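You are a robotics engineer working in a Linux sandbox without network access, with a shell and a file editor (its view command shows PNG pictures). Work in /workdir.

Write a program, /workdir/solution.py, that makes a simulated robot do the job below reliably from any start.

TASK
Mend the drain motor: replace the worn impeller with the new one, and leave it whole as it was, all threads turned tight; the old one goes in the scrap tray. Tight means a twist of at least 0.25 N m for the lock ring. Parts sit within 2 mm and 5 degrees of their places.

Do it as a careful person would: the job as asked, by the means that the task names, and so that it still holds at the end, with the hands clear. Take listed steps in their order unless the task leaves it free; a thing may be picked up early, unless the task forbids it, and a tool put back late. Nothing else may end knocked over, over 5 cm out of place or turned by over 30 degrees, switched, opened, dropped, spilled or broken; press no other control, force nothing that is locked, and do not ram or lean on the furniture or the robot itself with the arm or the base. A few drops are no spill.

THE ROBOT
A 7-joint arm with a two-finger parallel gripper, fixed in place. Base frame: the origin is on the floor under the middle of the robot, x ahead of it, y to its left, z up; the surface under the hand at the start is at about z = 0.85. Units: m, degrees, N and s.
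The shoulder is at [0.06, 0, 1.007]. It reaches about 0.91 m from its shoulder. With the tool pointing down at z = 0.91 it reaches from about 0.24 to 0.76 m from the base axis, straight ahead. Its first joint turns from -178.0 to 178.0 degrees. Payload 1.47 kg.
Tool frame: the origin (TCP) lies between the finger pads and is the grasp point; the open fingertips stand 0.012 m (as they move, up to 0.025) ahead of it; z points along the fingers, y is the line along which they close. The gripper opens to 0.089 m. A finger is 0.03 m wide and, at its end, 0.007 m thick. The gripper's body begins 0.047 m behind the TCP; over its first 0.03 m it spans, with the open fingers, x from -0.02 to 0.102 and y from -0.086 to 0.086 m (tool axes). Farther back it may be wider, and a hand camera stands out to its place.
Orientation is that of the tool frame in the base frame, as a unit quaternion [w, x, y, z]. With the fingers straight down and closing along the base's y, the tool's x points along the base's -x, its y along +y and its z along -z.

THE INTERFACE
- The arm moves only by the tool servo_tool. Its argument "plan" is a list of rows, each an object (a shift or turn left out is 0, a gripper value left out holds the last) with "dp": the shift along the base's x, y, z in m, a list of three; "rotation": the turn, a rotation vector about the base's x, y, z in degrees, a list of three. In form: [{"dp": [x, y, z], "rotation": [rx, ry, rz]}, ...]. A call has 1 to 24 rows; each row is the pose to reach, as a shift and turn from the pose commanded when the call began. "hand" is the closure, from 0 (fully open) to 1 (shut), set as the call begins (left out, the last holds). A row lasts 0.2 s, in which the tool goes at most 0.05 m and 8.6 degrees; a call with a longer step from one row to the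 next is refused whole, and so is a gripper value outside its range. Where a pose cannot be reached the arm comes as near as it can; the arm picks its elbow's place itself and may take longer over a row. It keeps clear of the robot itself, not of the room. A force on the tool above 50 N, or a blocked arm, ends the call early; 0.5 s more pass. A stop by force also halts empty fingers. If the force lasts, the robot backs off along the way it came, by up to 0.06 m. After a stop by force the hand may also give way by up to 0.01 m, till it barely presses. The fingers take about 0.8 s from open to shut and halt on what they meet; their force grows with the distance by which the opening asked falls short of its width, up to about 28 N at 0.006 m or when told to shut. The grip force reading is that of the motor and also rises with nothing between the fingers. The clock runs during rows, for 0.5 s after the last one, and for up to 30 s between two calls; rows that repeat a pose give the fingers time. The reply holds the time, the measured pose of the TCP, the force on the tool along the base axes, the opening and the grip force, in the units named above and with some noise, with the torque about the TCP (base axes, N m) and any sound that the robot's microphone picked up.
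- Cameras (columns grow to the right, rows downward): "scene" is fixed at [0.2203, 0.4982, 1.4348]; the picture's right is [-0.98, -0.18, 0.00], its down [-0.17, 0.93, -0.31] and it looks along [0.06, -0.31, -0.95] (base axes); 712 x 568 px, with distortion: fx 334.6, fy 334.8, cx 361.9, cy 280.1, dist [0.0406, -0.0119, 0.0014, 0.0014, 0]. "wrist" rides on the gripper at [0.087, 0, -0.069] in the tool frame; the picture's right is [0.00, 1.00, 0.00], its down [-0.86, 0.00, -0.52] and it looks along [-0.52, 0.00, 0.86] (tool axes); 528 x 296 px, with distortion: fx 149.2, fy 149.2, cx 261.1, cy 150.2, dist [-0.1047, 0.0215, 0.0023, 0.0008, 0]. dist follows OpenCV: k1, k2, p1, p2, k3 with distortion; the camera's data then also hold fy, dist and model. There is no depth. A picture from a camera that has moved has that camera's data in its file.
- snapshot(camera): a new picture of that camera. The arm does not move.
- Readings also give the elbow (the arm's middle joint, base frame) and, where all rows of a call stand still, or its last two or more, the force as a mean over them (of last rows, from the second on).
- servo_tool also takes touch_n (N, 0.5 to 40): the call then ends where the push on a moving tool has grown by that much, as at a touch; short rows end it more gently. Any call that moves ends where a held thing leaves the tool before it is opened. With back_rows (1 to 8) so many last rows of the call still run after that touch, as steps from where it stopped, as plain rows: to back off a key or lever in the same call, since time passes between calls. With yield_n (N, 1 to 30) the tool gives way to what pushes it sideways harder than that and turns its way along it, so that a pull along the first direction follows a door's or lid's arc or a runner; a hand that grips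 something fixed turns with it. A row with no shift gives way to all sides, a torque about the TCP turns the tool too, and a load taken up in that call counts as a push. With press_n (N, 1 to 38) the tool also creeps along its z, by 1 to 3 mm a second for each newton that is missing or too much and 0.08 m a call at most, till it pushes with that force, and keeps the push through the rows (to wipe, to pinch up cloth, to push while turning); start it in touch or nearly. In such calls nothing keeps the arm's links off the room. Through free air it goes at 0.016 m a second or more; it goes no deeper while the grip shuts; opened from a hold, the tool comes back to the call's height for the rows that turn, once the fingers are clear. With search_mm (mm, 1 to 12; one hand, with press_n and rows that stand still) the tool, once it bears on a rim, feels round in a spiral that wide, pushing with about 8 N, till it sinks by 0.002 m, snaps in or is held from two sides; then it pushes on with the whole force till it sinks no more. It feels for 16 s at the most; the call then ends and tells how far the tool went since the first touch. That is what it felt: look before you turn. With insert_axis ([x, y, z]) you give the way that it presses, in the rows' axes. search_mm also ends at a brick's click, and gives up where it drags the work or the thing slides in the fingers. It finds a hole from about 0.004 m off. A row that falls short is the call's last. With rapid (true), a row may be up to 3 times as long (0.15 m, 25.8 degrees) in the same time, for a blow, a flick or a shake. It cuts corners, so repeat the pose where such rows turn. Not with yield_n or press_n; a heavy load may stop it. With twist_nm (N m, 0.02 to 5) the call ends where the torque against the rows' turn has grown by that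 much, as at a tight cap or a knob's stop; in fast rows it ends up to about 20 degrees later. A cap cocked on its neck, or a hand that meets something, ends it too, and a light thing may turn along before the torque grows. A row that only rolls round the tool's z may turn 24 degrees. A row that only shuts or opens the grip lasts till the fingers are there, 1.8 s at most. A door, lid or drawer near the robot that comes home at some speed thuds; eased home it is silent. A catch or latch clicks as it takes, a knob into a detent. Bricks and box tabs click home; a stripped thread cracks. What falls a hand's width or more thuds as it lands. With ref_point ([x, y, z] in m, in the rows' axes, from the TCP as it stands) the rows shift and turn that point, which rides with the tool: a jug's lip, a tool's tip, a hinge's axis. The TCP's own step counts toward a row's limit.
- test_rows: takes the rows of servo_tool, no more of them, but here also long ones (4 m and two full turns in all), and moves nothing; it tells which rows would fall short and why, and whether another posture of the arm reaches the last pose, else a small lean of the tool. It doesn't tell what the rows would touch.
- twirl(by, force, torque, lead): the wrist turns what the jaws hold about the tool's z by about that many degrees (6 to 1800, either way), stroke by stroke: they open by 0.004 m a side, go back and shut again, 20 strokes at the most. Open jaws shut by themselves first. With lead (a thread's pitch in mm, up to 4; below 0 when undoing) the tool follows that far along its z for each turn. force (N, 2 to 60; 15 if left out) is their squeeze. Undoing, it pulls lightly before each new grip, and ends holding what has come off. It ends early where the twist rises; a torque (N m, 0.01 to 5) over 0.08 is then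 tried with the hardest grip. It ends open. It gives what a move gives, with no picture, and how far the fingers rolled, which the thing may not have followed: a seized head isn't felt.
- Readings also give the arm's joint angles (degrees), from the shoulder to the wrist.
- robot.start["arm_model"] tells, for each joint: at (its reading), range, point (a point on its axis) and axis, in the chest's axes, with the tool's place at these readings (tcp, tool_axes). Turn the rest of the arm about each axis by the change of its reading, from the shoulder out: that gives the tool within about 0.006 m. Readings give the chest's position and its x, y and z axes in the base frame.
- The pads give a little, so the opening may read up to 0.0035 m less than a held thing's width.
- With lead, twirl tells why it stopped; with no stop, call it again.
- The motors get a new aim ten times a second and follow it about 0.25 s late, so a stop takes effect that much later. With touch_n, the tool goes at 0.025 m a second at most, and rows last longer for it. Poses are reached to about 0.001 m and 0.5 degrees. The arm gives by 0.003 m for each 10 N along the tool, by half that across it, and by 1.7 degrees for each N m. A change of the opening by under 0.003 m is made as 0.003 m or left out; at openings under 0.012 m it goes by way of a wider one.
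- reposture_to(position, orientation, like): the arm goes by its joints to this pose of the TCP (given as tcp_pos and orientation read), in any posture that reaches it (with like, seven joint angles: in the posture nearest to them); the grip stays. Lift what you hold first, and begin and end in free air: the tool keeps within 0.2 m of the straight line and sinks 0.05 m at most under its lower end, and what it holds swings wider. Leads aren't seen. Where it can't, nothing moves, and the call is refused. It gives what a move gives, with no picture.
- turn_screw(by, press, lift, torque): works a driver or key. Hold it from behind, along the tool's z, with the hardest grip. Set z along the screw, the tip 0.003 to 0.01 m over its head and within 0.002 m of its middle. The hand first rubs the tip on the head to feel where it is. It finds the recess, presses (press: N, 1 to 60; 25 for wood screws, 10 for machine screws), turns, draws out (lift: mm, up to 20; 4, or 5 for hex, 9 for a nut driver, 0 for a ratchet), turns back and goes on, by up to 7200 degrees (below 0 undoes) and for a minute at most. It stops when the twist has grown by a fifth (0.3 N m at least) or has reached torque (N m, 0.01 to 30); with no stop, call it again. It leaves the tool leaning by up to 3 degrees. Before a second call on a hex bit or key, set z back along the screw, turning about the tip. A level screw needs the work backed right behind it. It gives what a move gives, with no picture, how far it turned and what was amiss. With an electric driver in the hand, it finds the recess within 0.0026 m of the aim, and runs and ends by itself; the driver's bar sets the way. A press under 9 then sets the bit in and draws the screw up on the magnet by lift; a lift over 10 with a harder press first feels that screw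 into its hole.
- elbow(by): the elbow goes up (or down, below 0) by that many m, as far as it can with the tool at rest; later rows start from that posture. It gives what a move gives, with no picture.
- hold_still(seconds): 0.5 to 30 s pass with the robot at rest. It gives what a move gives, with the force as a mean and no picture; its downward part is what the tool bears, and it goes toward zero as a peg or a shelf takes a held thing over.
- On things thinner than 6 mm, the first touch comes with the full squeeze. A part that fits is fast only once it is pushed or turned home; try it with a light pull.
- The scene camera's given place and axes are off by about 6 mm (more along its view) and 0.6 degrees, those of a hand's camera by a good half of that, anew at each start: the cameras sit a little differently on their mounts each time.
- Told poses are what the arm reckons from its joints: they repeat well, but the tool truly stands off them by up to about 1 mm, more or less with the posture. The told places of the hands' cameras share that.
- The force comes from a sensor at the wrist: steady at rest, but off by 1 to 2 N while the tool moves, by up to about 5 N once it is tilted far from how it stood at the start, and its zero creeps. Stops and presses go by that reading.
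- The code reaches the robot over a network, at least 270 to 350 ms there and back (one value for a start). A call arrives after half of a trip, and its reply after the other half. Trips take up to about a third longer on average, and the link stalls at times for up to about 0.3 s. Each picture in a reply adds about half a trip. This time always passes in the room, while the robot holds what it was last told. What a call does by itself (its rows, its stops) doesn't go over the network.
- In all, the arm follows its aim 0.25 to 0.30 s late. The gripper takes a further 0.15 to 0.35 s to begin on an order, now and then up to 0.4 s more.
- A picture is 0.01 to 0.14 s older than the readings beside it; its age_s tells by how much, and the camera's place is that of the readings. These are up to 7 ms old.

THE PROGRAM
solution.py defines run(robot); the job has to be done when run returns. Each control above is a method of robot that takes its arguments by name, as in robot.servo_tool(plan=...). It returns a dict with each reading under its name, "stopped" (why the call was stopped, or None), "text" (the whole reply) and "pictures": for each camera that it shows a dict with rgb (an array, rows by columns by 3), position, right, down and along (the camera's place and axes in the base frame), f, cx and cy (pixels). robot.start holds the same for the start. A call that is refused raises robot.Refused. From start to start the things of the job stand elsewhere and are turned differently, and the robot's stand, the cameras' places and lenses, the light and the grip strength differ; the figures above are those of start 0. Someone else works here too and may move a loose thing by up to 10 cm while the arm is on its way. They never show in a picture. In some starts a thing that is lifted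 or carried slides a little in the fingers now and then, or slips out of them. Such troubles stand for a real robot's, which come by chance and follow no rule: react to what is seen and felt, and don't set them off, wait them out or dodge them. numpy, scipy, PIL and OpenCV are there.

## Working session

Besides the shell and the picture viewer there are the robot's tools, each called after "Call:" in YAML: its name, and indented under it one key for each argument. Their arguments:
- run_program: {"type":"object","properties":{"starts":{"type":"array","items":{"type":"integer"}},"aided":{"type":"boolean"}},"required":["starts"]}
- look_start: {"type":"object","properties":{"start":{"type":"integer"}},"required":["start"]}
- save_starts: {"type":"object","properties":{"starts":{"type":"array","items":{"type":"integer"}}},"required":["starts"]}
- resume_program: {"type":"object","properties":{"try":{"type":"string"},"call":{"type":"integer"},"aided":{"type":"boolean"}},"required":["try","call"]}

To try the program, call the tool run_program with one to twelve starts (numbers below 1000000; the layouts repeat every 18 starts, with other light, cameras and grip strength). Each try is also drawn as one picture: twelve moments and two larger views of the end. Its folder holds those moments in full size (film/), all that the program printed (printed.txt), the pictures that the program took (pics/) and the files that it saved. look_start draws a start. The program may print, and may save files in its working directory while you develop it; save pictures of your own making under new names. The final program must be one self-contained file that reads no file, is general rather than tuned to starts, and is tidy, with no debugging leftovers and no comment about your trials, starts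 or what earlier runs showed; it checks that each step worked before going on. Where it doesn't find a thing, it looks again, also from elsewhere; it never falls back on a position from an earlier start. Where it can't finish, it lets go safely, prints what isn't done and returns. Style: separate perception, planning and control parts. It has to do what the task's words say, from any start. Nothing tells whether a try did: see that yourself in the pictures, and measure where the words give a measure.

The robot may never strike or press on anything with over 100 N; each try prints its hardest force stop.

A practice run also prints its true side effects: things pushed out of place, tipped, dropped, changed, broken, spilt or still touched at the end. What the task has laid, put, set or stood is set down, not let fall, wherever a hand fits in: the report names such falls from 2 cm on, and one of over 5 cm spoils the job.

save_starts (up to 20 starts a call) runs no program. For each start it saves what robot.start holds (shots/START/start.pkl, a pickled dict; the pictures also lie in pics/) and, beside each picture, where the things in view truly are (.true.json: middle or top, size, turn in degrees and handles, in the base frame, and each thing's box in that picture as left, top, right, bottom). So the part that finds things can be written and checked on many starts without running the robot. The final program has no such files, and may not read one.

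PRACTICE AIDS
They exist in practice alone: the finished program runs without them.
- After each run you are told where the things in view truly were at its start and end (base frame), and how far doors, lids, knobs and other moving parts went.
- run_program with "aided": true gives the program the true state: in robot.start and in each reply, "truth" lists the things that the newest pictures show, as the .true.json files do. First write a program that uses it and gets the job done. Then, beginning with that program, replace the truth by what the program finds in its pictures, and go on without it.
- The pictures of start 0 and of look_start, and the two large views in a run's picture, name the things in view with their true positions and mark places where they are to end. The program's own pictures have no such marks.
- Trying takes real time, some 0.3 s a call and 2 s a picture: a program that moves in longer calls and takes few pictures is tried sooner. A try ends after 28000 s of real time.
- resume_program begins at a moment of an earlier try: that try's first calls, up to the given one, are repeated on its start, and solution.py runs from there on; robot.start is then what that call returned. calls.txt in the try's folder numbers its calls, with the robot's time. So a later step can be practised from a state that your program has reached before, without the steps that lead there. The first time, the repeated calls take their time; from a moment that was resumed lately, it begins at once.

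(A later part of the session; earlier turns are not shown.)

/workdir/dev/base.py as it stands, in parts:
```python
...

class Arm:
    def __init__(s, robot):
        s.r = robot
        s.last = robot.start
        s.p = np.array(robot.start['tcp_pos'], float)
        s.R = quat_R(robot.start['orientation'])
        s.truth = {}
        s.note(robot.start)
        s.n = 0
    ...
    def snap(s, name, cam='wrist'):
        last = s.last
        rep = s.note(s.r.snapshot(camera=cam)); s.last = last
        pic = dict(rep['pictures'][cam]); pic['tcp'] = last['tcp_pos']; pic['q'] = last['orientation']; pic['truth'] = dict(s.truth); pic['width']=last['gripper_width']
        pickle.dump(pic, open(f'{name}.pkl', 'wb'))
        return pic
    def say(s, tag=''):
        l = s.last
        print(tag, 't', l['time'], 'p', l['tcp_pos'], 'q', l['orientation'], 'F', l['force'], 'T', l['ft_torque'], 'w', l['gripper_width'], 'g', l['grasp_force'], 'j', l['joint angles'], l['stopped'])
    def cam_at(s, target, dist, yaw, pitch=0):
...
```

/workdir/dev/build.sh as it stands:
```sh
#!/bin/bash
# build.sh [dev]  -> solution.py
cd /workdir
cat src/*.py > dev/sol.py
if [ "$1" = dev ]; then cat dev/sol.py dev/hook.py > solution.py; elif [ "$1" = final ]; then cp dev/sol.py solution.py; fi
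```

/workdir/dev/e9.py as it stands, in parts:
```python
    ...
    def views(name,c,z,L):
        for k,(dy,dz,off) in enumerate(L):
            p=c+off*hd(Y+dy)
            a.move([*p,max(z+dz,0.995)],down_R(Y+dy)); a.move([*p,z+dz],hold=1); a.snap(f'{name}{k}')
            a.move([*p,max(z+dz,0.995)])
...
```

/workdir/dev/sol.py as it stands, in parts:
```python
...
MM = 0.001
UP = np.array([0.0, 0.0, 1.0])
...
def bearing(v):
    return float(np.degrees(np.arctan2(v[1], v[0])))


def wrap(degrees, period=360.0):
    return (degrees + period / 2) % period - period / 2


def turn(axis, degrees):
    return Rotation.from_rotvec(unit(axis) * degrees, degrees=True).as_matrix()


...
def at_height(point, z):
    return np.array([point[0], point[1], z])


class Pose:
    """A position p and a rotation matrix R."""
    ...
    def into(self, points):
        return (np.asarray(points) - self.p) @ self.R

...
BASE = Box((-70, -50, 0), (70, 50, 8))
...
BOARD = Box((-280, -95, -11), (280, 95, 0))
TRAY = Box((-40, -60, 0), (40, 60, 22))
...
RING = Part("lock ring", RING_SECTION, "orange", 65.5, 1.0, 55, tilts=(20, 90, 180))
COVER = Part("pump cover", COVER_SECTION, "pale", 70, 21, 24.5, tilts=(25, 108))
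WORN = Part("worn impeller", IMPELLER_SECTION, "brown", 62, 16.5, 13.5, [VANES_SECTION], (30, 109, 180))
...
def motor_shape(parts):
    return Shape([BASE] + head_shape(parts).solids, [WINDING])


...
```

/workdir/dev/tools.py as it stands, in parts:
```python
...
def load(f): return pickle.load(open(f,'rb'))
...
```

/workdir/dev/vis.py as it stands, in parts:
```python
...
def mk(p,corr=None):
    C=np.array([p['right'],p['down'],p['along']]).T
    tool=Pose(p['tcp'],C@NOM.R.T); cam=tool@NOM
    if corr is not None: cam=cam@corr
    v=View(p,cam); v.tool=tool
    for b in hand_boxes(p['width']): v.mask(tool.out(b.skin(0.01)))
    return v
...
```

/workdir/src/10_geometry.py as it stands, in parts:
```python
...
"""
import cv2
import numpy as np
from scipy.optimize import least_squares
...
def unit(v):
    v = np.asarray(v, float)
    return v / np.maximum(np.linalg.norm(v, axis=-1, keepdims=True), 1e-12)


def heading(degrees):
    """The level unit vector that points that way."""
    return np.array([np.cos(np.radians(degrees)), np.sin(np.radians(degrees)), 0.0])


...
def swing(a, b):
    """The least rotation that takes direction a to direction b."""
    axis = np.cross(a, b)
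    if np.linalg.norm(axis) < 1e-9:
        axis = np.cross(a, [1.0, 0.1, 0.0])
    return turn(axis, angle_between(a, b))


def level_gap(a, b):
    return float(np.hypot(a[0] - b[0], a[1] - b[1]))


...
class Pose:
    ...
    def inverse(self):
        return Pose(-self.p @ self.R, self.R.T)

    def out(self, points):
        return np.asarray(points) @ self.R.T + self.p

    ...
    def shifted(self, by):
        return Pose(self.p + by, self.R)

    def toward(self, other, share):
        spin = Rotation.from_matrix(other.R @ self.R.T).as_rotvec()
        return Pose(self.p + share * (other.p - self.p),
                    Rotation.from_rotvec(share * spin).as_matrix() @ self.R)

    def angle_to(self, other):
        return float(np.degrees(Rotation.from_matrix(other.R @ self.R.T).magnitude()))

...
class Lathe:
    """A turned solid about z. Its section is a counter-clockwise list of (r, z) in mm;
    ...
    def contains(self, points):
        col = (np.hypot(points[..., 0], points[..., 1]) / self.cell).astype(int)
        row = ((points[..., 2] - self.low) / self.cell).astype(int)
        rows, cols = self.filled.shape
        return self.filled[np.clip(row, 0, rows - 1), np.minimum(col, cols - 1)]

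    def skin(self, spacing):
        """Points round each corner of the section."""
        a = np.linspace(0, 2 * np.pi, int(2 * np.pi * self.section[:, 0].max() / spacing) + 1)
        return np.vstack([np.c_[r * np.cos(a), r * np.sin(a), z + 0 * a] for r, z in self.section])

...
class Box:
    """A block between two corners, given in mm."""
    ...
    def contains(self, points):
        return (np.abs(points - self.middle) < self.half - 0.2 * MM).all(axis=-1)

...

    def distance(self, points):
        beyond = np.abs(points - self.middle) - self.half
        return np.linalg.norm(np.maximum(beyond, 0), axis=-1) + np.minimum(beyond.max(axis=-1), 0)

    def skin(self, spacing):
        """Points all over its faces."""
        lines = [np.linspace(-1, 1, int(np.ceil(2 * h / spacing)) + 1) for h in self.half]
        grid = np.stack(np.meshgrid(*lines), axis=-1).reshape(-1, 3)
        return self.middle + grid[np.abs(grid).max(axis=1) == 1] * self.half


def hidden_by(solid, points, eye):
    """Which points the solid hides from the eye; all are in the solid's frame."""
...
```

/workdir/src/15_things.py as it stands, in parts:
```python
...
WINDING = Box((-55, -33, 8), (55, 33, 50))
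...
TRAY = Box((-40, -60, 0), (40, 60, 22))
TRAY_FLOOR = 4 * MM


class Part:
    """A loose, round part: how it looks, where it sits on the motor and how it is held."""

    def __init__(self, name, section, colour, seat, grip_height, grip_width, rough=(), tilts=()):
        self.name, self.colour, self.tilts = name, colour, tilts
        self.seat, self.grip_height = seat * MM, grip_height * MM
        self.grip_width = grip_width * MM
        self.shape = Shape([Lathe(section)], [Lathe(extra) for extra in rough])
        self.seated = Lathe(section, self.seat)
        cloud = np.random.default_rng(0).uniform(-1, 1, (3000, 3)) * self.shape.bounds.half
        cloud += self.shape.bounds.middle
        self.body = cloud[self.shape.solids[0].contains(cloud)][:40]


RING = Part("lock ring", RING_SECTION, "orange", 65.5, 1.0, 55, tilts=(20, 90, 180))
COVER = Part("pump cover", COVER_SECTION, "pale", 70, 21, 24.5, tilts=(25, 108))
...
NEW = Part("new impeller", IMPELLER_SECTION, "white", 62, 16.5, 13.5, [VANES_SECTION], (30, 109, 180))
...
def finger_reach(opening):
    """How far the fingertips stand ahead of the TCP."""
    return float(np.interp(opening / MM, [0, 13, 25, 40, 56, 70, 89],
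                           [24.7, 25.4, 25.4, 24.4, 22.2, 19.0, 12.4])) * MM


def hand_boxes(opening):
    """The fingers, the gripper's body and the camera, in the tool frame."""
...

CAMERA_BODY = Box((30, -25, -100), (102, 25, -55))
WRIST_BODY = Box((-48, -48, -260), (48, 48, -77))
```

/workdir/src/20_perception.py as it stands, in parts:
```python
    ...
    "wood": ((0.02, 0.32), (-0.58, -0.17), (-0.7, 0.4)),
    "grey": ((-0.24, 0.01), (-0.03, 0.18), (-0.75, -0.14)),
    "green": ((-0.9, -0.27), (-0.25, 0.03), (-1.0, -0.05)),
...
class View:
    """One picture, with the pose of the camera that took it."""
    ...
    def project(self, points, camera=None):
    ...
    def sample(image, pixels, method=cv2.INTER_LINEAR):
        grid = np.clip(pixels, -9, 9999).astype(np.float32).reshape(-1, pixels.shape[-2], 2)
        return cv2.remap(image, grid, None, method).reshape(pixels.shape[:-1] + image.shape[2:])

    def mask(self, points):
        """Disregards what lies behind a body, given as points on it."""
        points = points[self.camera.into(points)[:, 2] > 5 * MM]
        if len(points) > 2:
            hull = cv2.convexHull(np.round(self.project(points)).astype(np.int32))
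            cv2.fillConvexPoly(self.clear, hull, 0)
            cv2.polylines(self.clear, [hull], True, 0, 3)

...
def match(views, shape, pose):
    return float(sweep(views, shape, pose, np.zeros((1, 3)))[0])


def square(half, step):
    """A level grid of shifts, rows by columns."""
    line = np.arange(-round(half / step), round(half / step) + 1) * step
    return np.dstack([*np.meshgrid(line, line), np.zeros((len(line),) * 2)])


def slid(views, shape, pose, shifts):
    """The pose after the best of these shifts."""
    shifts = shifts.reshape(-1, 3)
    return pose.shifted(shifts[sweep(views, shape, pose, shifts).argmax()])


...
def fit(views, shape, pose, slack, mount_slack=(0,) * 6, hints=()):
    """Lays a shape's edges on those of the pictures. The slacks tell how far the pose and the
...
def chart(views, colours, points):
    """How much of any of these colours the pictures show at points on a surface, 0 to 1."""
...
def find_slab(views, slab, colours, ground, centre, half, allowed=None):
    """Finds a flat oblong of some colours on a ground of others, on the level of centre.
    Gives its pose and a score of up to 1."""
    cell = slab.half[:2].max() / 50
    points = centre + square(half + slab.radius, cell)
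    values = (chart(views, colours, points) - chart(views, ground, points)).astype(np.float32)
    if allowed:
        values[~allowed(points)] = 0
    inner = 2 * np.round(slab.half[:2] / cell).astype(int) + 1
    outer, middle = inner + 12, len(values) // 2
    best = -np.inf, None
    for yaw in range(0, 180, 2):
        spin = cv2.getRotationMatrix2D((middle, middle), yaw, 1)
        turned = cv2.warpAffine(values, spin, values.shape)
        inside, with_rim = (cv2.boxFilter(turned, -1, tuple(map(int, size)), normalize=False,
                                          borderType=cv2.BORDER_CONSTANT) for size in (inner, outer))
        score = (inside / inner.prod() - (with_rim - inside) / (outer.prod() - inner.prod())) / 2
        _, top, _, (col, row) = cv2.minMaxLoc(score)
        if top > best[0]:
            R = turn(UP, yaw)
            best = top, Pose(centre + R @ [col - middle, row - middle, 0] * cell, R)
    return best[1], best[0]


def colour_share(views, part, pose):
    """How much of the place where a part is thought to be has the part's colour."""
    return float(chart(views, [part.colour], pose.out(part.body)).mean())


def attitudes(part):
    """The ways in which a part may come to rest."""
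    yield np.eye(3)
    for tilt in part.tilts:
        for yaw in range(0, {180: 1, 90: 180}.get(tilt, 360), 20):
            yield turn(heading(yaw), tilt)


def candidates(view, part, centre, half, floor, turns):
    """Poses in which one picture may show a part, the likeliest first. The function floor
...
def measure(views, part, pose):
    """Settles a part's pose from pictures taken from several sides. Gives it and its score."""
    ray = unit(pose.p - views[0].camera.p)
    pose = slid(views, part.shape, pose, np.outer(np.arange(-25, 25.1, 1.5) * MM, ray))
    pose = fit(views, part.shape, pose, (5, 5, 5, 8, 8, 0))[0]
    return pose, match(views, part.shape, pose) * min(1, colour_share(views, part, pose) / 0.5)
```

View /workdir/tmp/a.png

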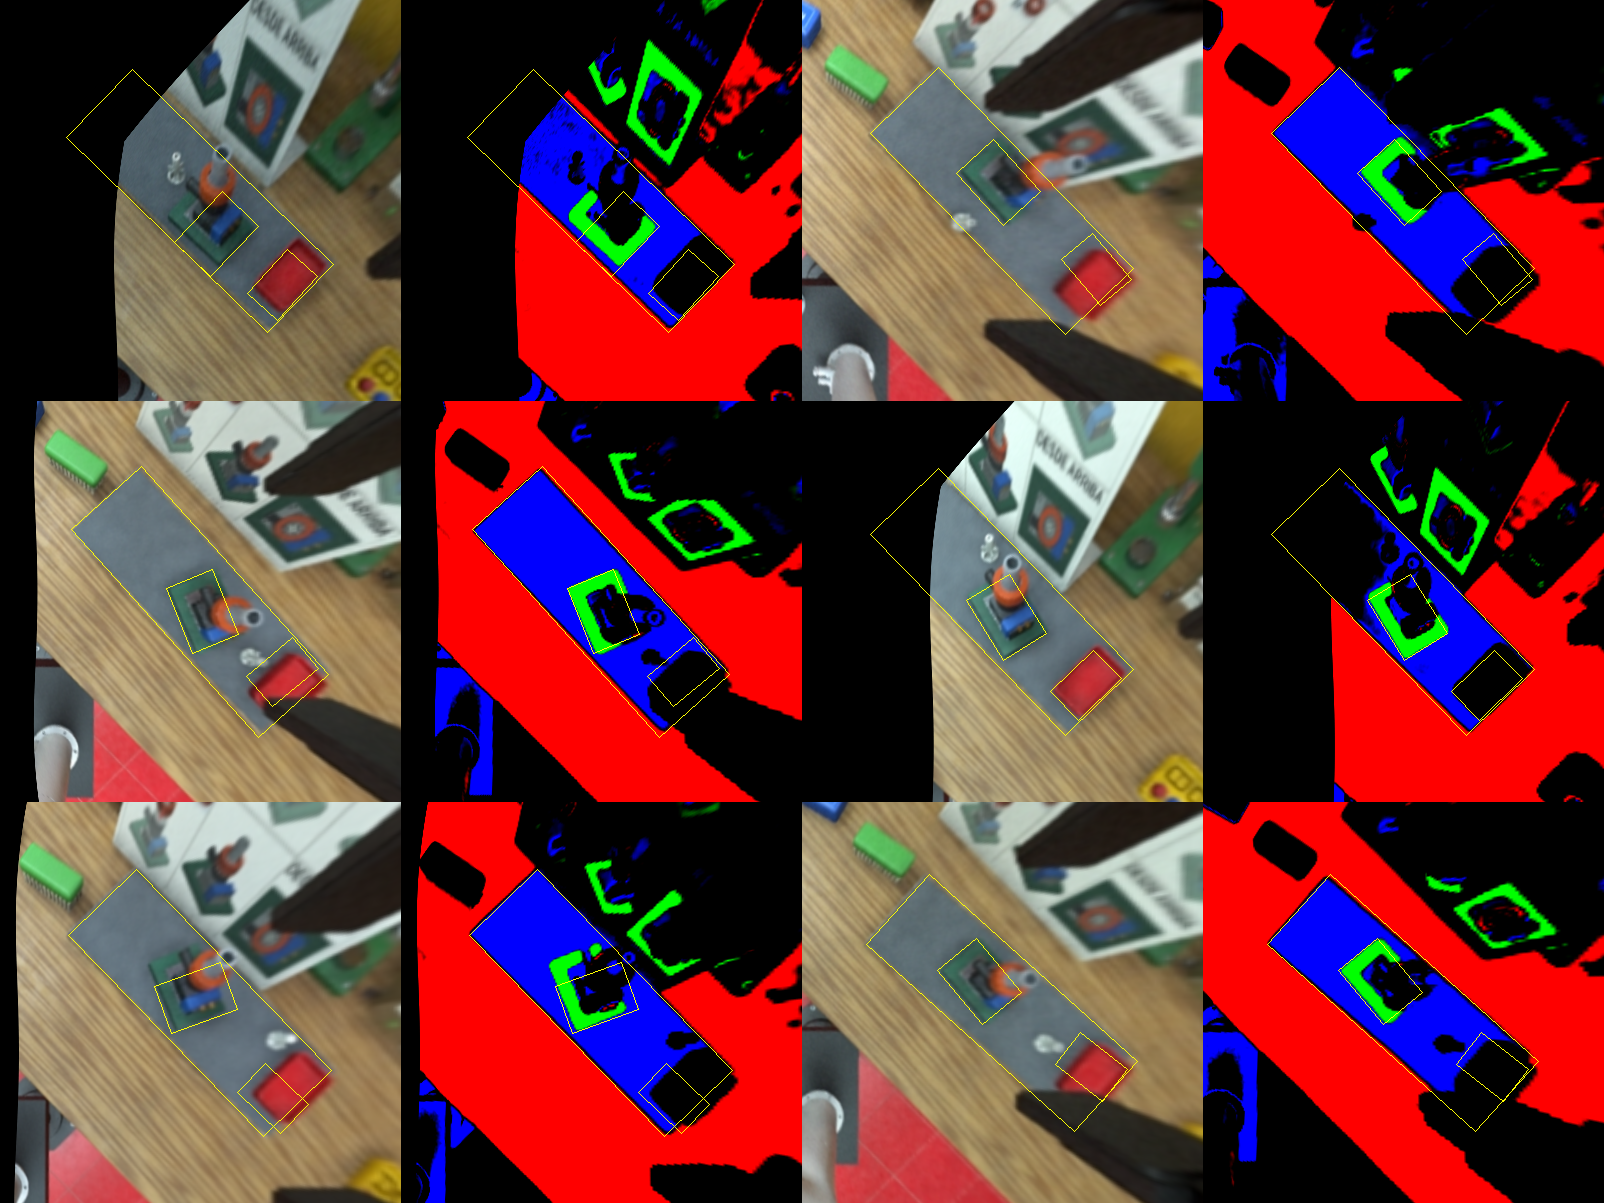

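```bash
cd /workdir; python - <<'E'
s=open('src/20_perception.py').read()
a=s.index('    values = (chart(views, colours'); b=s.index('def colour_share')
s=s[:a]+'''    layers = np.dstack([chart(views, names, points) for names in (colours, ground)])
    layers = (layers * (allowed(points)[..., None] if allowed else 1)).astype(np.float32)
    inner = 2 * np.round(slab.half[:2] / cell).astype(int) + 1
    middle, best = len(layers) // 2, (-np.inf, None)
    for yaw in range(0, 180, 2):
        spin = cv2.getRotationMatrix2D((middle, middle), yaw, 1)
        turned = cv2.warpAffine(layers, spin, layers.shape[:2])
        inside, with_rim = (cv2.boxFilter(turned, -1, size.tolist(), normalize=False,
                                          borderType=cv2.BORDER_CONSTANT)
                            for size in (inner, inner + 24))
        score = (2 * inside[..., 0] - inside[..., 1] - with_rim[..., 0]) / inner.prod()
        _, top, _, (col, row) = cv2.minMaxLoc(score)
        if top > best[0]:
            R = turn(UP, yaw)
            best = top, Pose(centre + R @ [col - middle, row - middle, 0] * cell, R)
    return best[1], best[0]


def find_board(views, centre):
    """The board's top, with y toward its far edge, or None."""
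    board, score = find_slab(views, BOARD, ["grey", "green"], ["wood"], centre, 0.5)
    if score > 0.3:
        return Pose(board.p, board.R @ turn(UP, 0 if board.R[:, 1] @ board.p > 0 else 180))


def near_board(board):
    """A test for places on the board or on the bench round it, short of what stands behind it."""
    def allowed(points):
        x, y = np.moveaxis(board.into(points)[..., :2], -1, 0)
        return (np.abs(x) < BOARD.half[0] + 0.15) & (y < BOARD.half[1] + 0.03) & (y > -0.3)
    return allowed


def find_tray(views, board):
    tray, score = find_slab(views, TRAY, ["red"], ["grey", "wood"], board.p + 14 * MM * UP,
                            0.38, near_board(board))
    if score > 0.45:
        return Pose(at_height(tray.p, board.p[2]), tray.R)


def find_motor(views, board, parts):
    """The motor by its green base, borne out by the edges of base and head, or None."""
    base, score = find_slab(views, BASE, ["green"], ["wood"], board.p + 6 * MM * UP,
                            0.35, near_board(board))
    shape = motor_shape(parts)
    poses = [slid(views, shape, Pose(at_height(base.p, board.p[2]), base.R @ turn(UP, yaw)),
                  square(40 * MM, 2 * MM)) for yaw in (0, 90, 25, -25, 65, -65)]
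    motor = fit(views, shape, max(poses, key=lambda pose: match(views, shape, pose)),
                (5, 5, 0, 0, 0, 8))[0]
    if score > 0.08 and match(views, shape, motor) > 0.3:
        return motor


'''+s[b:]
s=s.replace('(-0.75, -0.14))','(-0.75, -0.05))')
open('src/20_perception.py','w').write(s)
E
cat > tmp/t3.py <<'E'
import sys,glob,json; sys.path.insert(0,'dev')
from vis import *
import sol
fs=sol.find_slab
def spy(*a,**k):
    r=fs(*a,**k); print('%.2f'%r[1],end=' '); return r
sol.find_slab=spy
for s in range(18):
    st=load(f'shots/{s}/start.pkl'); p=dict(st['pictures']['wrist']); p['tcp']=st['tcp_pos']; p['width']=0.089
    T={t['name']:t for f in glob.glob(f'shots/{s}/pics/*.true.json') for t in json.load(open(f))['things']}
    if 'scrap' in T: T['scrap']['centre']=T['scrap']['top']
    t0=time.time(); v=mk(p)
    def err(n,q,per=180):
        if q is None: return 'NONE'
        if n not in T: return '-'
        t=T[n]; return f"{np.round((q.p[:2]-t['centre'][:2])/MM).astype(int)} {wrap(bearing(q.R[:,0])-t['yaw'],per):.0f}"
    b=find_board([v],at_height(st['tcp_pos'],0.861)); m=find_motor([v],b,[WORN,COVER,RING]); tr=find_tray([v],b)
    print(s,'board',err('drain motor board',b),'| motor',m and round(match([v],motor_shape([WORN,COVER,RING]),m),2),err('drain motor body',m),'| tray',err('scrap',tr),'%.1f'%(time.time()-t0))
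E
dev/build.sh; python tmp/t3.py
```

```text
0.55 0.40 0.93 0 board [ 5 -8] 2 | motor 0.73 [ 2 -6] -0 | tray [-1 -4] 0 1.5
0.44 0.42 0.92 1 board - | motor 0.74 [-2  3] 1 | tray [-1  1] 1 1.5
0.62 0.42 0.92 2 board - | motor 0.78 [-2  6] -0 | tray [-3  1] 0 1.9
0.63 0.39 0.88 3 board [ 0 -1] -1 | motor 0.69 [-5 -1] -0 | tray [-8 -1] -1 1.9
0.59 0.39 0.87 4 board [ 0 -4] 1 | motor 0.79 [-4 -3] 1 | tray [-3 -4] -1 2.0
0.50 0.47 0.91 5 board - | motor 0.72 [-5 -5] -1 | tray [-7 -2] 0 1.7
0.61 0.39 0.51 6 board [ 8 -5] 1 | motor 0.76 [ 3 -4] -0 | tray [-1  5] -7 2.1
0.56 0.39 0.86 7 board [-2 -9] 0 | motor 0.72 [-3 -4] 1 | tray [-3 -2] 0 2.1
0.57 0.41 0.91 8 board [ 2 -3] 0 | motor 0.78 [1 0] -1 | tray [-2  0] 0 2.1
0.43 0.37 0.92 9 board - | motor 0.79 [-2 -3] 0 | tray [-1 -3] 1 2.0
0.57 0.42 0.91 10 board [ 1 -3] 0 | motor 0.67 [-3 -4] -0 | tray [-9 -1] 0 2.1
0.60 0.38 0.87 11 board [-3 -3] -1 | motor 0.67 [-3  0] 0 | tray [-4 -2] 1 2.0
0.57 0.43 0.92 12 board - | motor 0.75 [3 1] 0 | tray [ 2 -3] -1 1.9
0.64 0.36 0.91 13 board [4 0] -1 | motor 0.74 [-1  0] -1 | tray [ 4 -4] -1 1.9
0.58 0.41 0.91 14 board [ -1 -11] 0 | motor 0.77 [-2 -5] 0 | tray [-3 -2] 1 1.9
0.59 0.45 0.88 15 board - | motor 0.72 [-4  3] 0 | tray [-6  1] 1 2.0
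0.57 0.39 0.74 16 board [ -2 -10] -1 | motor 0.71 [-5  0] -1 | tray [-11   6] -5 1.9
0.53 0.40 0.93 17 board [-5  4] -1 | motor 0.81 [-4 -4] 1 | tray [-2 -4] 1 1.9
```

```bash
cd /workdir; python - <<'E'
s=open('src/10_geometry.py').read()
s=s.replace('''    def skin(self, spacing):
        """Points round each corner of the section."""''','''    def distance(self, points):
        offset = np.stack([np.hypot(points[..., 0], points[..., 1]), points[..., 2]], axis=-1)
        offset = offset[..., None, :] - self.section
        side = np.roll(self.section, -1, axis=0) - self.section
        share = np.clip((offset * side).sum(axis=-1) / (side * side).sum(axis=-1), 0, 1)
        gap = np.linalg.norm(offset - share[..., None] * side, axis=-1).min(axis=-1)
        return np.where(self.contains(points), -gap, gap)

    def skin(self, spacing):
        """Points round each corner of the section."""''')
a=s.index('    def toward('); b=s.index('    def angle_to(')
s=s[:a]+s[b:]
open('src/10_geometry.py','w').write(s)
s=open('src/20_perception.py').read()
s+='''

def find_part(views, part, guess, floor):
    """A part's pose from close pictures, at or near a guess and in any attitude, or None."""
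    pose, score = measure(views, part, slid(views, part.shape, guess, square(8 * MM, 1.5 * MM)))
    if score < 0.5 or level_gap(pose.p, guess.p) > 0.02:
        turns = list(attitudes(part))
        for k, view in enumerate(views):
            for option in candidates(view, part, guess.p, 0.04, floor, turns)[:4]:
                pose, score = max((pose, score), measure(views[k:] + views[:k], part, option),
                                  key=lambda entry: entry[1])
    if score < 0.38:
        return None
    standing = Pose(at_height(pose.p, floor(pose.p[None])[0]), swing(pose.axis, UP) @ pose.R)
    if pose.tilt < 7 and abs(pose.p[2] - standing.p[2]) < 2.5 * MM:
        return fit(views, part.shape, standing, (5, 5, 0, 0, 0, 0))[0]
    return pose


def scan(view, part, centre, half, floor):
    """The few places where a picture from afar may show a part, the likeliest first."""
    turns = [np.eye(3)] + list(attitudes(part))[1::3]
    places = []
    for pose in candidates(view, part, centre, half, floor, turns):
        if all(level_gap(pose.p, other.p) > 0.04 for other in places):
            places.append(pose)
    return places[:3]


def vane_angle(views, pose):
    """The turn about an upright impeller's axis that lays its x axis on one of the six vanes."""
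    angles = np.radians(np.arange(0, 360, 2.0))
    spokes = np.outer(np.linspace(9, 15.5, 6), np.exp(1j * angles))
    points = np.dstack([spokes.real, spokes.imag, np.full(spokes.shape, 12.5)]) * MM
    ridge = np.zeros(len(angles))
    for view in views:
        bright = view.sample(view.rgb, view.project(pose.out(points))).sum(axis=2)
        bright -= (np.roll(bright, 6, axis=1) + np.roll(bright, -6, axis=1)) / 2
        behind = hidden_by(NEW.shape.solids[0], points.reshape(-1, 3), pose.into(view.camera.p))
        ridge += (bright * ~behind.reshape(bright.shape)).sum(axis=0)
    return float(np.degrees(np.angle(ridge @ np.exp(6j * angles))) / 6)


def bare_bench(views, points):
    """Which points of a level grid have nothing but wood within some 4 cm."""
    size = int(0.08 / np.linalg.norm(points[0, 1] - points[0, 0]))
    wood = chart(views, ["wood"], points).astype(np.float32)
    return cv2.blur(wood, (size, size), borderType=cv2.BORDER_CONSTANT) > 0.96


class WristCamera:
    """Turns the wrist camera's pictures into views. Its place is reckoned from the tool's,
    with the correction of its mount that the calibration finds."""

    def __init__(self, picture, tool):
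        along = unit([-0.5172, 0, 0.8558])
        self.nominal = Pose([0.087, 0, -0.069], np.c_[[0, 1, 0], np.cross(along, [0, 1, 0]), along])
        self.correction = Pose([0, 0, 0])

    def view(self, picture, tcp, opening):
        axes = np.c_[picture["right"], picture["down"], picture["along"]]
        tool = Pose(tcp, axes @ self.nominal.R.T)
        view = View(picture, tool @ self.nominal @ self.correction)
        view.tool = tool
        for box in hand_boxes(opening):
            view.mask(tool.out(box.skin(10 * MM)))
        return view

    def calibrate(self, views, shape, pose):
        """Corrects the mount from views all round a shape at a known height. Gives its pose."""
        hints = [slid([view], shape, pose, square(18 * MM, 1.2 * MM)) for view in views]
        pose, step = fit(views, shape, pose, (10, 10, 0, 0, 0, 0), (3, 3, 3, 0.5, 0.5, 0.5), hints)
        self.correction = self.correction @ step
        for view in views:
            view.camera = view.camera @ step
        return pose
'''
s=s.replace("def __init__(self, picture, tool):\n        along","def __init__(self):\n        along")
open('src/20_perception.py','w').write(s)
E
cat > src/30_planning.py <<'E'


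# ======================================================================================
# Planning
# ======================================================================================

SHOULDER = np.array([0.06, 0.0, 1.007])
BENCH_HEIGHT = 0.85
DOWNWARD = np.diag([-1.0, 1.0, -1.0])
EASY_ROLL = -70
TRAVEL_MARGIN = 15 * MM


class Setback(Exception):
    """A step did not go as planned; it can be tried again after a fresh look."""


def azimuth(point):
    return bearing(point - SHOULDER)


def tool_down(position, yaw):
    """The fingers straight down, the camera looking along the heading yaw."""
    return Pose(position, turn(UP, yaw) @ DOWNWARD)


def lean_and_roll(tool):
    """The tool's lean from straight down, as a rotation vector, and its yaw counted from the
    arm's azimuth. The roll runs from -360 to 0, which are the two stops of the last joint."""
    lean = swing(-UP, tool.axis)
    yaw = bearing(-(lean.T @ tool.R)[:, 0])
    return Rotation.from_matrix(lean).as_rotvec(), (yaw - azimuth(tool.p)) % 360 - 360


def reachable(tool):
    wrist = tool.p - 0.247 * tool.axis - SHOULDER
    level = np.hypot(wrist[0], wrist[1])
    return (level > 0.22 and np.hypot(level - 0.076, wrist[2]) < 0.64
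            and -342 < lean_and_roll(tool)[1] < -18)


def line(start, goal, step=0.035, turn_step=7.5):
    """Poses on the straight way to a goal, turning the way round that the wrist can go."""
    (lean_a, roll_a), (lean_b, roll_b) = lean_and_roll(start), lean_and_roll(goal)
    yaw_a, yaw_b = roll_a + azimuth(start.p), roll_b + azimuth(goal.p)
    turning = abs(yaw_b - yaw_a) + np.degrees(np.linalg.norm(lean_b - lean_a))
    count = int(max(np.linalg.norm(goal.p - start.p) / step, turning / turn_step)) + 1
    return [Pose(start.p + s * (goal.p - start.p),
                 Rotation.from_rotvec(lean_a + s * (lean_b - lean_a)).as_matrix()
                 @ turn(UP, yaw_a + s * (yaw_b - yaw_a)) @ DOWNWARD)
            for s in np.arange(1, count + 1) / count]


def hand_points(opening):
    boxes = hand_boxes(opening)
    return np.vstack([box.skin(10 * MM if box.high[2] > 0 else 22 * MM)
                      for box in boxes + [CAMERA_BODY, WRIST_BODY]])


class World:
    """What is known to stand on the bench, and where the hand fits in between."""

    def __init__(self, board, motor):
        self.board, self.motor, self.tray = board, motor, None
        self.mounted = [WORN, COVER, RING]
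        self.loose = {}

    @property
    def bench_height(self):
        return self.board.p[2] + BOARD.low[2]

    def seat(self, part):
        return self.motor.shifted(part.seat * UP)

    def pose_of(self, part):
        return self.seat(part) if part in self.mounted else self.loose.get(part)

    def floor(self, points):
        """The height of what a part would lie on at these places; NaN off the working area."""
        heights = np.where(near_board(self.board)(points), self.bench_height, np.nan)
        tops = [(self.board, BOARD, 0), (self.tray, TRAY, TRAY_FLOOR),
                (self.motor, BASE, BASE.high[2])]
        for pose, box, top in tops:
            if pose:
                over = (np.abs(pose.into(points)[..., :2]) < box.half[:2]).all(axis=-1)
                heights[over] = pose.p[2] + top
        return heights

    def obstacles(self, skip=()):
        """Solids and their poses. Behind the board stands the leaflet, leaning back,
        and higher up the rest of the workshop."""
        far_edge = self.board @ Pose([0, BOARD.high[1], BOARD.low[2]])
        solids = [(Box((-900, -900, -100), (900, 900, 0)), far_edge), (BOARD, self.board),
                  (Box((-900, 0, -50), (900, 300, 400)), far_edge @ Pose([0, 0, 0], turn([1, 0, 0], -18))),
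                  (Box((-900, 30, 280), (900, 300, 900)), far_edge)]
        solids += [(solid, self.motor) for solid in MOTOR_SOLIDS]
        solids += [(solid, self.tray) for solid in TRAY_SOLIDS if self.tray]
        for part in (WORN, NEW, COVER, RING):
            if part not in skip and self.pose_of(part):
                solids += [(solid, self.pose_of(part))
                           for solid in part.shape.solids + part.shape.rough]
        return solids

    def clearance(self, points, skip=()):
        """How near the points come to anything, up to 5 cm."""
        least = 0.05
        for solid, pose in self.obstacles(skip):
            local = pose.into(points)
            local = local[np.linalg.norm(local - solid.middle, axis=1) < solid.radius + least]
            if len(local):
                least = min(least, solid.distance(local).min())
        return least

    def route(self, start, goal, body):
        """A way to the goal that lifts the body (points in the tool frame) over what is between."""
        poses = [start] + line(start, goal, step=0.02)
        lifts = []
        for pose in poses:
            room = []
            for lift in np.arange(0, 0.2, 0.008):
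                room.append(self.clearance(pose.out(body) + lift * UP))
                if room[-1] >= TRAVEL_MARGIN:
                    break
            if max(room) < 4 * MM:
                raise Setback("there is no free way for the hand")
            lifts.append(0.008 * np.argmax(room))
        heights = np.array([pose.p[2] for pose in poses]) + lifts
        path = [start]
        for k, pose in enumerate(poses):
            height = heights[max(k - 2, 0):k + 3].max()
            path += line(path[-1], Pose(at_height(pose.p, height), pose.R))
        return path[1:] + line(path[-1], goal)

    def in_sight(self, tool, target):
        """Whether the motor leaves the wrist camera a free view of a target."""
        eye = tool.out(CAMERA_PLACE)
        ray = target + np.outer(np.linspace(0.25, 1, 16), eye - target)
        solids = MOTOR_SOLIDS + [part.seated for part in self.mounted]
        return level_gap(target, self.motor.p) < 0.04 or all(
            solid.distance(self.motor.into(ray)).min() > 10 * MM for solid in solids)

    def viewpoints(self, target, body, count):
        """Poses for close looks at a target from sides that differ well."""
        options = []
        for roll in range(-25, -336, -15):
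            yaw = azimuth(target) + roll
            for height, ahead in itertools.product((0.045, 0.065, 0.09, 0.12, 0.16), (0, -0.03, 0.04)):
                tool = tool_down(target + height * UP + ahead * heading(yaw), yaw)
                if (reachable(tool) and self.in_sight(tool, target)
                        and self.clearance(tool.out(body)) >= TRAVEL_MARGIN):
                    options.append((height + abs(ahead) + 0.0003 * abs(roll - EASY_ROLL), roll, tool))
                    break
        if not options:
            raise Setback("the place is out of the camera's reach")
        count = min(count, len(options))
        chosen = min(itertools.combinations(options, count), key=lambda group: sum(
            cost for cost, _, _ in group) + sum(0.002 * max(0, 90 - abs(wrap(a[1] - b[1])))
                                                for a, b in itertools.combinations(group, 2)))
        return [tool for _, _, tool in chosen]

    def best_tool(self, options, body, skip=(), least=1.5 * MM):
        """Of (tool pose, cost) options, the one that weighs room against cost best, or None."""
        best, lowest = None, np.inf
        for tool, cost in sorted(options, key=lambda option: option[1]):
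            if cost >= lowest:
                break
            if reachable(tool) and reachable(tool.shifted(-0.03 * tool.axis)):
                if self.clearance(tool.out(body), skip) >= least:
                    upper = tool.out(body[body[:, 2] < -10 * MM])
                    cost += max(0, 20 - self.clearance(upper, skip) / MM)
                    if cost < lowest:
                        best, lowest = tool, cost
        return best

    def grasp(self, part, yaw):
        """A tool pose that takes a part along its axis, with the yaw as near as may be."""
        pose = self.pose_of(part)
        point = pose.out((part.grip_height + finger_reach(part.grip_width)) * UP)
        lean = swing(UP, pose.axis)
        options = [(Pose(point, lean @ tool_down(point, yaw + off).R), abs(off) / 20)
                   for off in range(-180, 180, 10)]
        return self.best_tool(options, hand_points(part.opening), skip=[part])

    def placing(self, part, hold, place, yaw, period=10):
        """A tool pose that sets a held part on a place, turned by a multiple of the period."""
        tools = [place @ Pose([0, 0, 0], turn(UP, spin)) @ hold.inverse()
                 for spin in range(0, 360, period)]
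        options = [(tool, abs(wrap(lean_and_roll(tool)[1] + azimuth(tool.p) - yaw)) / 20)
                   for tool in tools]
        return self.best_tool(options, hand_points(part.opening), skip=[part], least=0.5 * MM)

    def parking(self, views, yaw):
        """A bare place on the bench near the motor, with room for the hand all round it."""
        points = at_height(self.motor.p, self.bench_height) + square(0.3, 4 * MM)
        spots = points[::3, ::3][bare_bench(views, points)[::3, ::3]]
        spots = spots[np.isfinite(self.floor(spots))]
        body = hand_points(0.08)
        for spot in sorted(spots, key=lambda spot: level_gap(spot, self.motor.p)):
            tool = tool_down(spot + 0.025 * UP, yaw)
            if (reachable(tool) and level_gap(spot, self.motor.p) > 0.14
                    and all(level_gap(spot, pose.p) > 0.095 for pose in self.loose.values())
                    and self.clearance(tool.out(body[body[:, 2] < -10 * MM])) > 0.02):
                return Pose(spot)

    def in_tray(self, pose):
        local = self.tray.into(pose.out(WORN.shape.bounds.middle))
        return (np.abs(local[:2]) < TRAY.half[:2] - 10 * MM).all() and local[2] < 25 * MM
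E
cat > src/40_control.py <<'E'


# ======================================================================================
# Control
# ======================================================================================

FULL_OPENING = 0.089
STILL = {"dp": [0.0, 0.0, 0.0]}


class Arm:
    """Moves the tool, keeping track of the pose last commanded and of what the fingers hold."""

    def __init__(self, robot):
        self.robot, self.reading = robot, robot.start
        self.pose = self.measured
        self.part = self.hold = None

    @property
    def measured(self):
        w, x, y, z = self.reading["orientation"]
        return Pose(self.reading["tcp_pos"], Rotation.from_quat([x, y, z, w]).as_matrix())

    @property
    def opening(self):
        return self.reading["gripper_width"]

    def body(self):
        """Points on the hand and on what it holds, in the tool frame."""
        carried = [self.hold.out(self.part.shape.skin)] if self.part else []
        return np.vstack([hand_points(self.opening)] + carried)

    def servo(self, rows, **options):
        """One call of the servo. Tells whether it ran to its end."""
        self.reading = self.robot.servo_tool(plan=rows, **options)
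        if self.reading["stopped"] or "press_n" in options:
            self.pose = self.measured
        if self.part and self.opening < self.part.grip_width - 5 * MM:
            part, self.part = self.part, None
            raise Slip(part, self.measured @ self.hold)
        return not self.reading["stopped"]

    def follow(self, path, **options):
        """Runs through poses. Tells whether the last was reached."""
        while path:
            leg, path = path[:21], path[21:]
            rows = [{"dp": (pose.p - self.pose.p).tolist(),
                     "rotation": Rotation.from_matrix(pose.R @ self.pose.R.T)
                     .as_rotvec(degrees=True).tolist()} for pose in leg]
            self.pose = leg[-1]
            if not self.servo(rows + ([] if path else rows[-1:]), **options):
                return False
            if (np.linalg.norm(self.measured.p - self.pose.p) > 8 * MM
                    or self.measured.angle_to(self.pose) > 5):
                self.pose = self.measured
                return False
        return True

    def travel(self, path):
        """Follows a path through free air, and takes half of what it misses by into account."""
        if not self.follow(path):
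            raise Setback("the arm did not get where it was sent")
        self.pose = line(self.pose, self.measured, 0.5 * MM, 0.2)[0] if False else halfway(self.pose, self.measured)

    def move(self, goal, step=0.02):
        self.travel(line(self.pose, goal, step))

    def feel(self, goal, newtons):
        """Moves gently toward a goal. Tells whether the tool touched something on the way."""
        self.follow(line(self.pose, goal, step=2.5 * MM), touch_n=newtons)
        return bool(self.reading["stopped"])

    def feel_for_hole(self):
        self.servo([STILL] * 4, press_n=8, search_mm=4)

    def set_opening(self, width):
        self.part = None
        self.servo([STILL], hand=float(np.clip(1 - width / FULL_OPENING, 0, 1)))

    def close_on(self, part):
        self.set_opening(0)
        if abs(self.opening - part.grip_width) > 3 * MM:
            self.set_opening(part.opening)
            raise Setback(f"the fingers did not close on the {part.name}")

    def twist(self, degrees, pitch, rate, **options):
        """Turns the tool about the vertical at so many degrees a row, following a thread.
        Gives how far it turned."""
        start = self.pose
        goal = Pose(start.p + degrees / 360 * pitch * UP, turn(UP, degrees) @ start.R)
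        self.follow(line(start, goal, turn_step=rate), **options)
        return lean_and_roll(self.pose)[1] - lean_and_roll(start)[1]

    def torque(self, readings):
        """The mean torque on the tool about the vertical."""
        values = []
        for _ in range(readings):
            self.servo([STILL] * 2)
            values.append(self.reading["ft_torque"][2])
        return float(np.mean(values))

    def unfold(self, goal):
        """Goes to a pose by the joints, into the plain posture with the elbow up."""
        x, y, z, w = Rotation.from_matrix(goal.R).as_quat().tolist()
        posture = [azimuth(goal.p), 5, 0, 90, 0, 85, -180 - lean_and_roll(goal)[1]]
        self.reading = self.robot.reposture_to(position=goal.p.tolist(), orientation=[w, x, y, z],
                                               like=posture)
        self.pose = self.measured

    def picture(self):
        return self.robot.snapshot(camera="wrist")["pictures"]["wrist"]
E
python - <<'E'
s=open('/workdir/src/40_control.py').read()
s=s.replace("line(self.pose, self.measured, 0.5 * MM, 0.2)[0] if False else halfway(self.pose, self.measured)","self.pose.halfway_to(self.measured)")
s=s.replace('''class Arm:''','''class Slip(Setback):
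    """A part has left the fingers."""

    def __init__(self, part, pose):
        super().__init__(f"the {part.name} slipped out of the fingers")
        self.part, self.pose = part, pose


class Arm:''')
open('/workdir/src/40_control.py','w').write(s)
s=open('/workdir/src/10_geometry.py').read()
s=s.replace('''    def angle_to(''','''    def halfway_to(self, other):
        spin = Rotation.from_matrix(other.R @ self.R.T).as_rotvec()
        return Pose((self.p + other.p) / 2, Rotation.from_rotvec(spin / 2).as_matrix() @ self.R)

    def angle_to(''').replace("import cv2\n","import itertools\n\nimport cv2\n")
open('/workdir/src/10_geometry.py','w').write(s)
s=open('/workdir/src/15_things.py').read()
s=s.replace('''TRAY_FLOOR = 4 * MM
''','''TRAY_FLOOR = 4 * MM
TRAY_SOLIDS = [Box((-40, -60, 0), (40, 60, 4))] + [
    wall for side in (-1, 1) for wall in (Box((37 * side, -60, 0), (40 * side, 60, 22)),
                                          Box((-40, 57 * side, 0), (40, 60 * side, 22)))]
MOTOR_SOLIDS = [BASE, WINDING, Box((-62, -12, 8), (62, 12, 61)),
                Lathe([(0, 8), (24, 8), (24, 74.5), (3, 74.5), (3, 79.5), (0, 79.5)])]
THREAD_PITCH, THREAD_LENGTH = 3 * MM, 8 * MM
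''')
s=s.replace('''        self.grip_width = grip_width * MM
''','''        self.grip_width, self.opening = grip_width * MM, (grip_width + 16) * MM
''').replace("65.5, 1.0, 55","65.5, 2.0, 54.5")
s=s.replace("CAMERA_BODY =","CAMERA_PLACE, CAMERA_AXIS = np.array([0.087, 0, -0.069]), unit([-0.5172, 0, 0.8558])\nCAMERA_BODY =")
open('/workdir/src/15_things.py','w').write(s)
s=open('/workdir/src/20_perception.py').read()
s=s.replace('''        along = unit([-0.5172, 0, 0.8558])
        self.nominal = Pose([0.087, 0, -0.069], np.c_[[0, 1, 0], np.cross(along, [0, 1, 0]), along])
''','''        right = [0, 1, 0]
        self.nominal = Pose(CAMERA_PLACE, np.c_[right, np.cross(CAMERA_AXIS, right), CAMERA_AXIS])
''')
open('/workdir/src/20_perception.py','w').write(s)
E
grep -h "^stroke\|^pull\|^grip\|^back" runs/011_start1/printed.txt | cut -c1-170 | tail -14; sed -n 1,200p runs/011_start1/printed.txt | grep -n "^ t" | cut -c1-150 | head -8
```

```text
grip t 113.7 [0.4223, 0.233, 0.9546] yaw -74.9 F [-0.36, 0.01, -0.01] T [-0.01, -0.06, -0.03] w 0.0541 j [75, -9, -40, 126, -7, 60, -67]  []
stroke 660 t 117.6 [0.4226, 0.2338, 0.9557] yaw 35.5 F [1.16, 2.83, 0.17] T [-0.05, -0.05, -0.05] w 0.0541 j [85, -10, -50, 126, -9, 61, -175]  []
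back t 122.0 [0.4221, 0.2326, 0.9555] yaw -74.8 F [-0.7, 0.2, 0.1] T [-0.02, -0.1, -0.01] w 0.0663 j [70, -8, -35, 126, -6, 61, -68]  []
grip t 124.3 [0.4222, 0.2326, 0.9557] yaw -74.8 F [-0.73, 0.16, 0.14] T [-0.04, -0.1, -0.01] w 0.0554 j [70, -8, -35, 126, -6, 61, -68]  []
stroke 770 t 128.2 [0.4227, 0.2339, 0.9566] yaw 35.4 F [1.31, 2.54, 0.13] T [-0.04, -0.12, -0.05] w 0.0554 j [83, -10, -48, 126, -9, 61, -176]  []
pull t 130.3 [0.4226, 0.2339, 0.9566] yaw 35.5 F [0.7, 2.9, -0.7] T [-0.26, -0.33, 0.02] w 0.0554 j [83, -10, -48, 126, -9, 61, -175] stopped in row 3: the force on the t
back t 135.6 [0.4228, 0.2318, 0.9559] yaw -75.5 F [-0.2, -0.1, 0.5] T [0.01, -0.05, -0.01] w 0.0657 j [68, -8, -34, 126, -5, 60, -68]  []
grip t 137.8 [0.4224, 0.2316, 0.9562] yaw -75.3 F [-1.38, -1.43, 0.83] T [-0.15, 0.2, 0.02] w 0.0551 j [68, -8, -35, 126, -5, 60, -68]  []
stroke 880 t 141.7 [0.4233, 0.2342, 0.9572] yaw 35.2 F [2.2, 4.16, 0.03] T [-0.27, -0.39, 0.0] w 0.0551 j [83, -9, -48, 125, -8, 62, -176]  []
pull t 143.7 [0.4232, 0.2341, 0.9572] yaw 35.3 F [2.0, 2.6, 0.2] T [-0.02, -0.09, -0.02] w 0.0551 j [83, -10, -48, 125, -8, 62, -176] stopped in row 3: the force on the t
back t 149.0 [0.4231, 0.2307, 0.9568] yaw -75.8 F [-0.8, -0.4, 0.1] T [0.07, -0.12, -0.01] w 0.0663 j [67, -9, -34, 127, -6, 60, -67]  []
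grip t 151.3 [0.4224, 0.2305, 0.9567] yaw -75.7 F [-1.56, -1.63, 0.21] T [0.07, -0.09, -0.01] w 0.0535 j [68, -9, -34, 126, -6, 60, -67]  []
stroke 990 t 155.2 [0.4232, 0.2333, 0.9586] yaw 34.8 F [2.15, 5.66, 0.13] T [0.07, -0.09, -0.02] w 0.0535 j [84, -10, -49, 126, -8, 61, -176]  []
pull t 158.0 [0.4227, 0.2308, 0.9621] yaw 34.4 F [-0.04, 0.53, 0.01] T [-0.05, -0.03, -0.01] w 0.0535 j [84, -11, -49, 125, -8, 62, -175]  []
2: t 9.2 [0.4233, 0.2324, 1.0505] yaw -20.4 F [-0.09, -0.41, 0.36] T [0.07, 0.01, -0.01] w 0.0888 j [28, -10, 4, 113, 1, 76, -128]  []
3: t 13.3 [0.4229, 0.2329, 1.0006] yaw 25.0 F [-0.4, -0.49, 0.32] T [0.08, -0.05, -0.01] w 0.0888 j [31, -8, 2, 121, 0, 68, -172]  []
4: t 17.5 [0.4799, 0.2124, 0.9947] yaw -20.0 F [-0.6, -0.3, 0.3] T [0.06, -0.09, -0.01] w 0.0888 j [27, -1, 0, 113, 0, 68, -133]  []
5: t 21.7 [0.4229, 0.2326, 1.0004] yaw -75.3 F [-0.22, -0.23, 0.13] T [0.05, -0.02, -0.01] w 0.0888 j [27, -8, 6, 121, 1, 68, -73]  []
6: t 25.4 [0.4236, 0.2334, 1.02] yaw -110.4 F [-0.4, -0.19, -0.07] T [0.05, -0.06, -0.01] w 0.0888 j [24, -9, 8, 118, 1, 71, -38]  []
7: t 30.9 [0.423, 0.2331, 0.9601] yaw -20.4 F [-0.3, 0.0, -0.1] T [0.0, -0.06, 0.0] w 0.0888 j [30, -7, 3, 126, 0, 61, -127]  []
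10: t 39.2 [0.4236, 0.2332, 0.968] yaw -20.5 F [-0.75, -0.29, 0.54] T [0.07, -0.1, -0.01] w 0.0356 j [30, -7, 3, 124, 0, 62, -127]  []
11: t 46.5 [0.4231, 0.233, 0.9503] yaw -74.7 F [1.65, -0.14, -0.13] T [0.02, -0.01, 0.02] w 0.0554 j [27, -6, 6, 127, 1, 60, -73]  []
```

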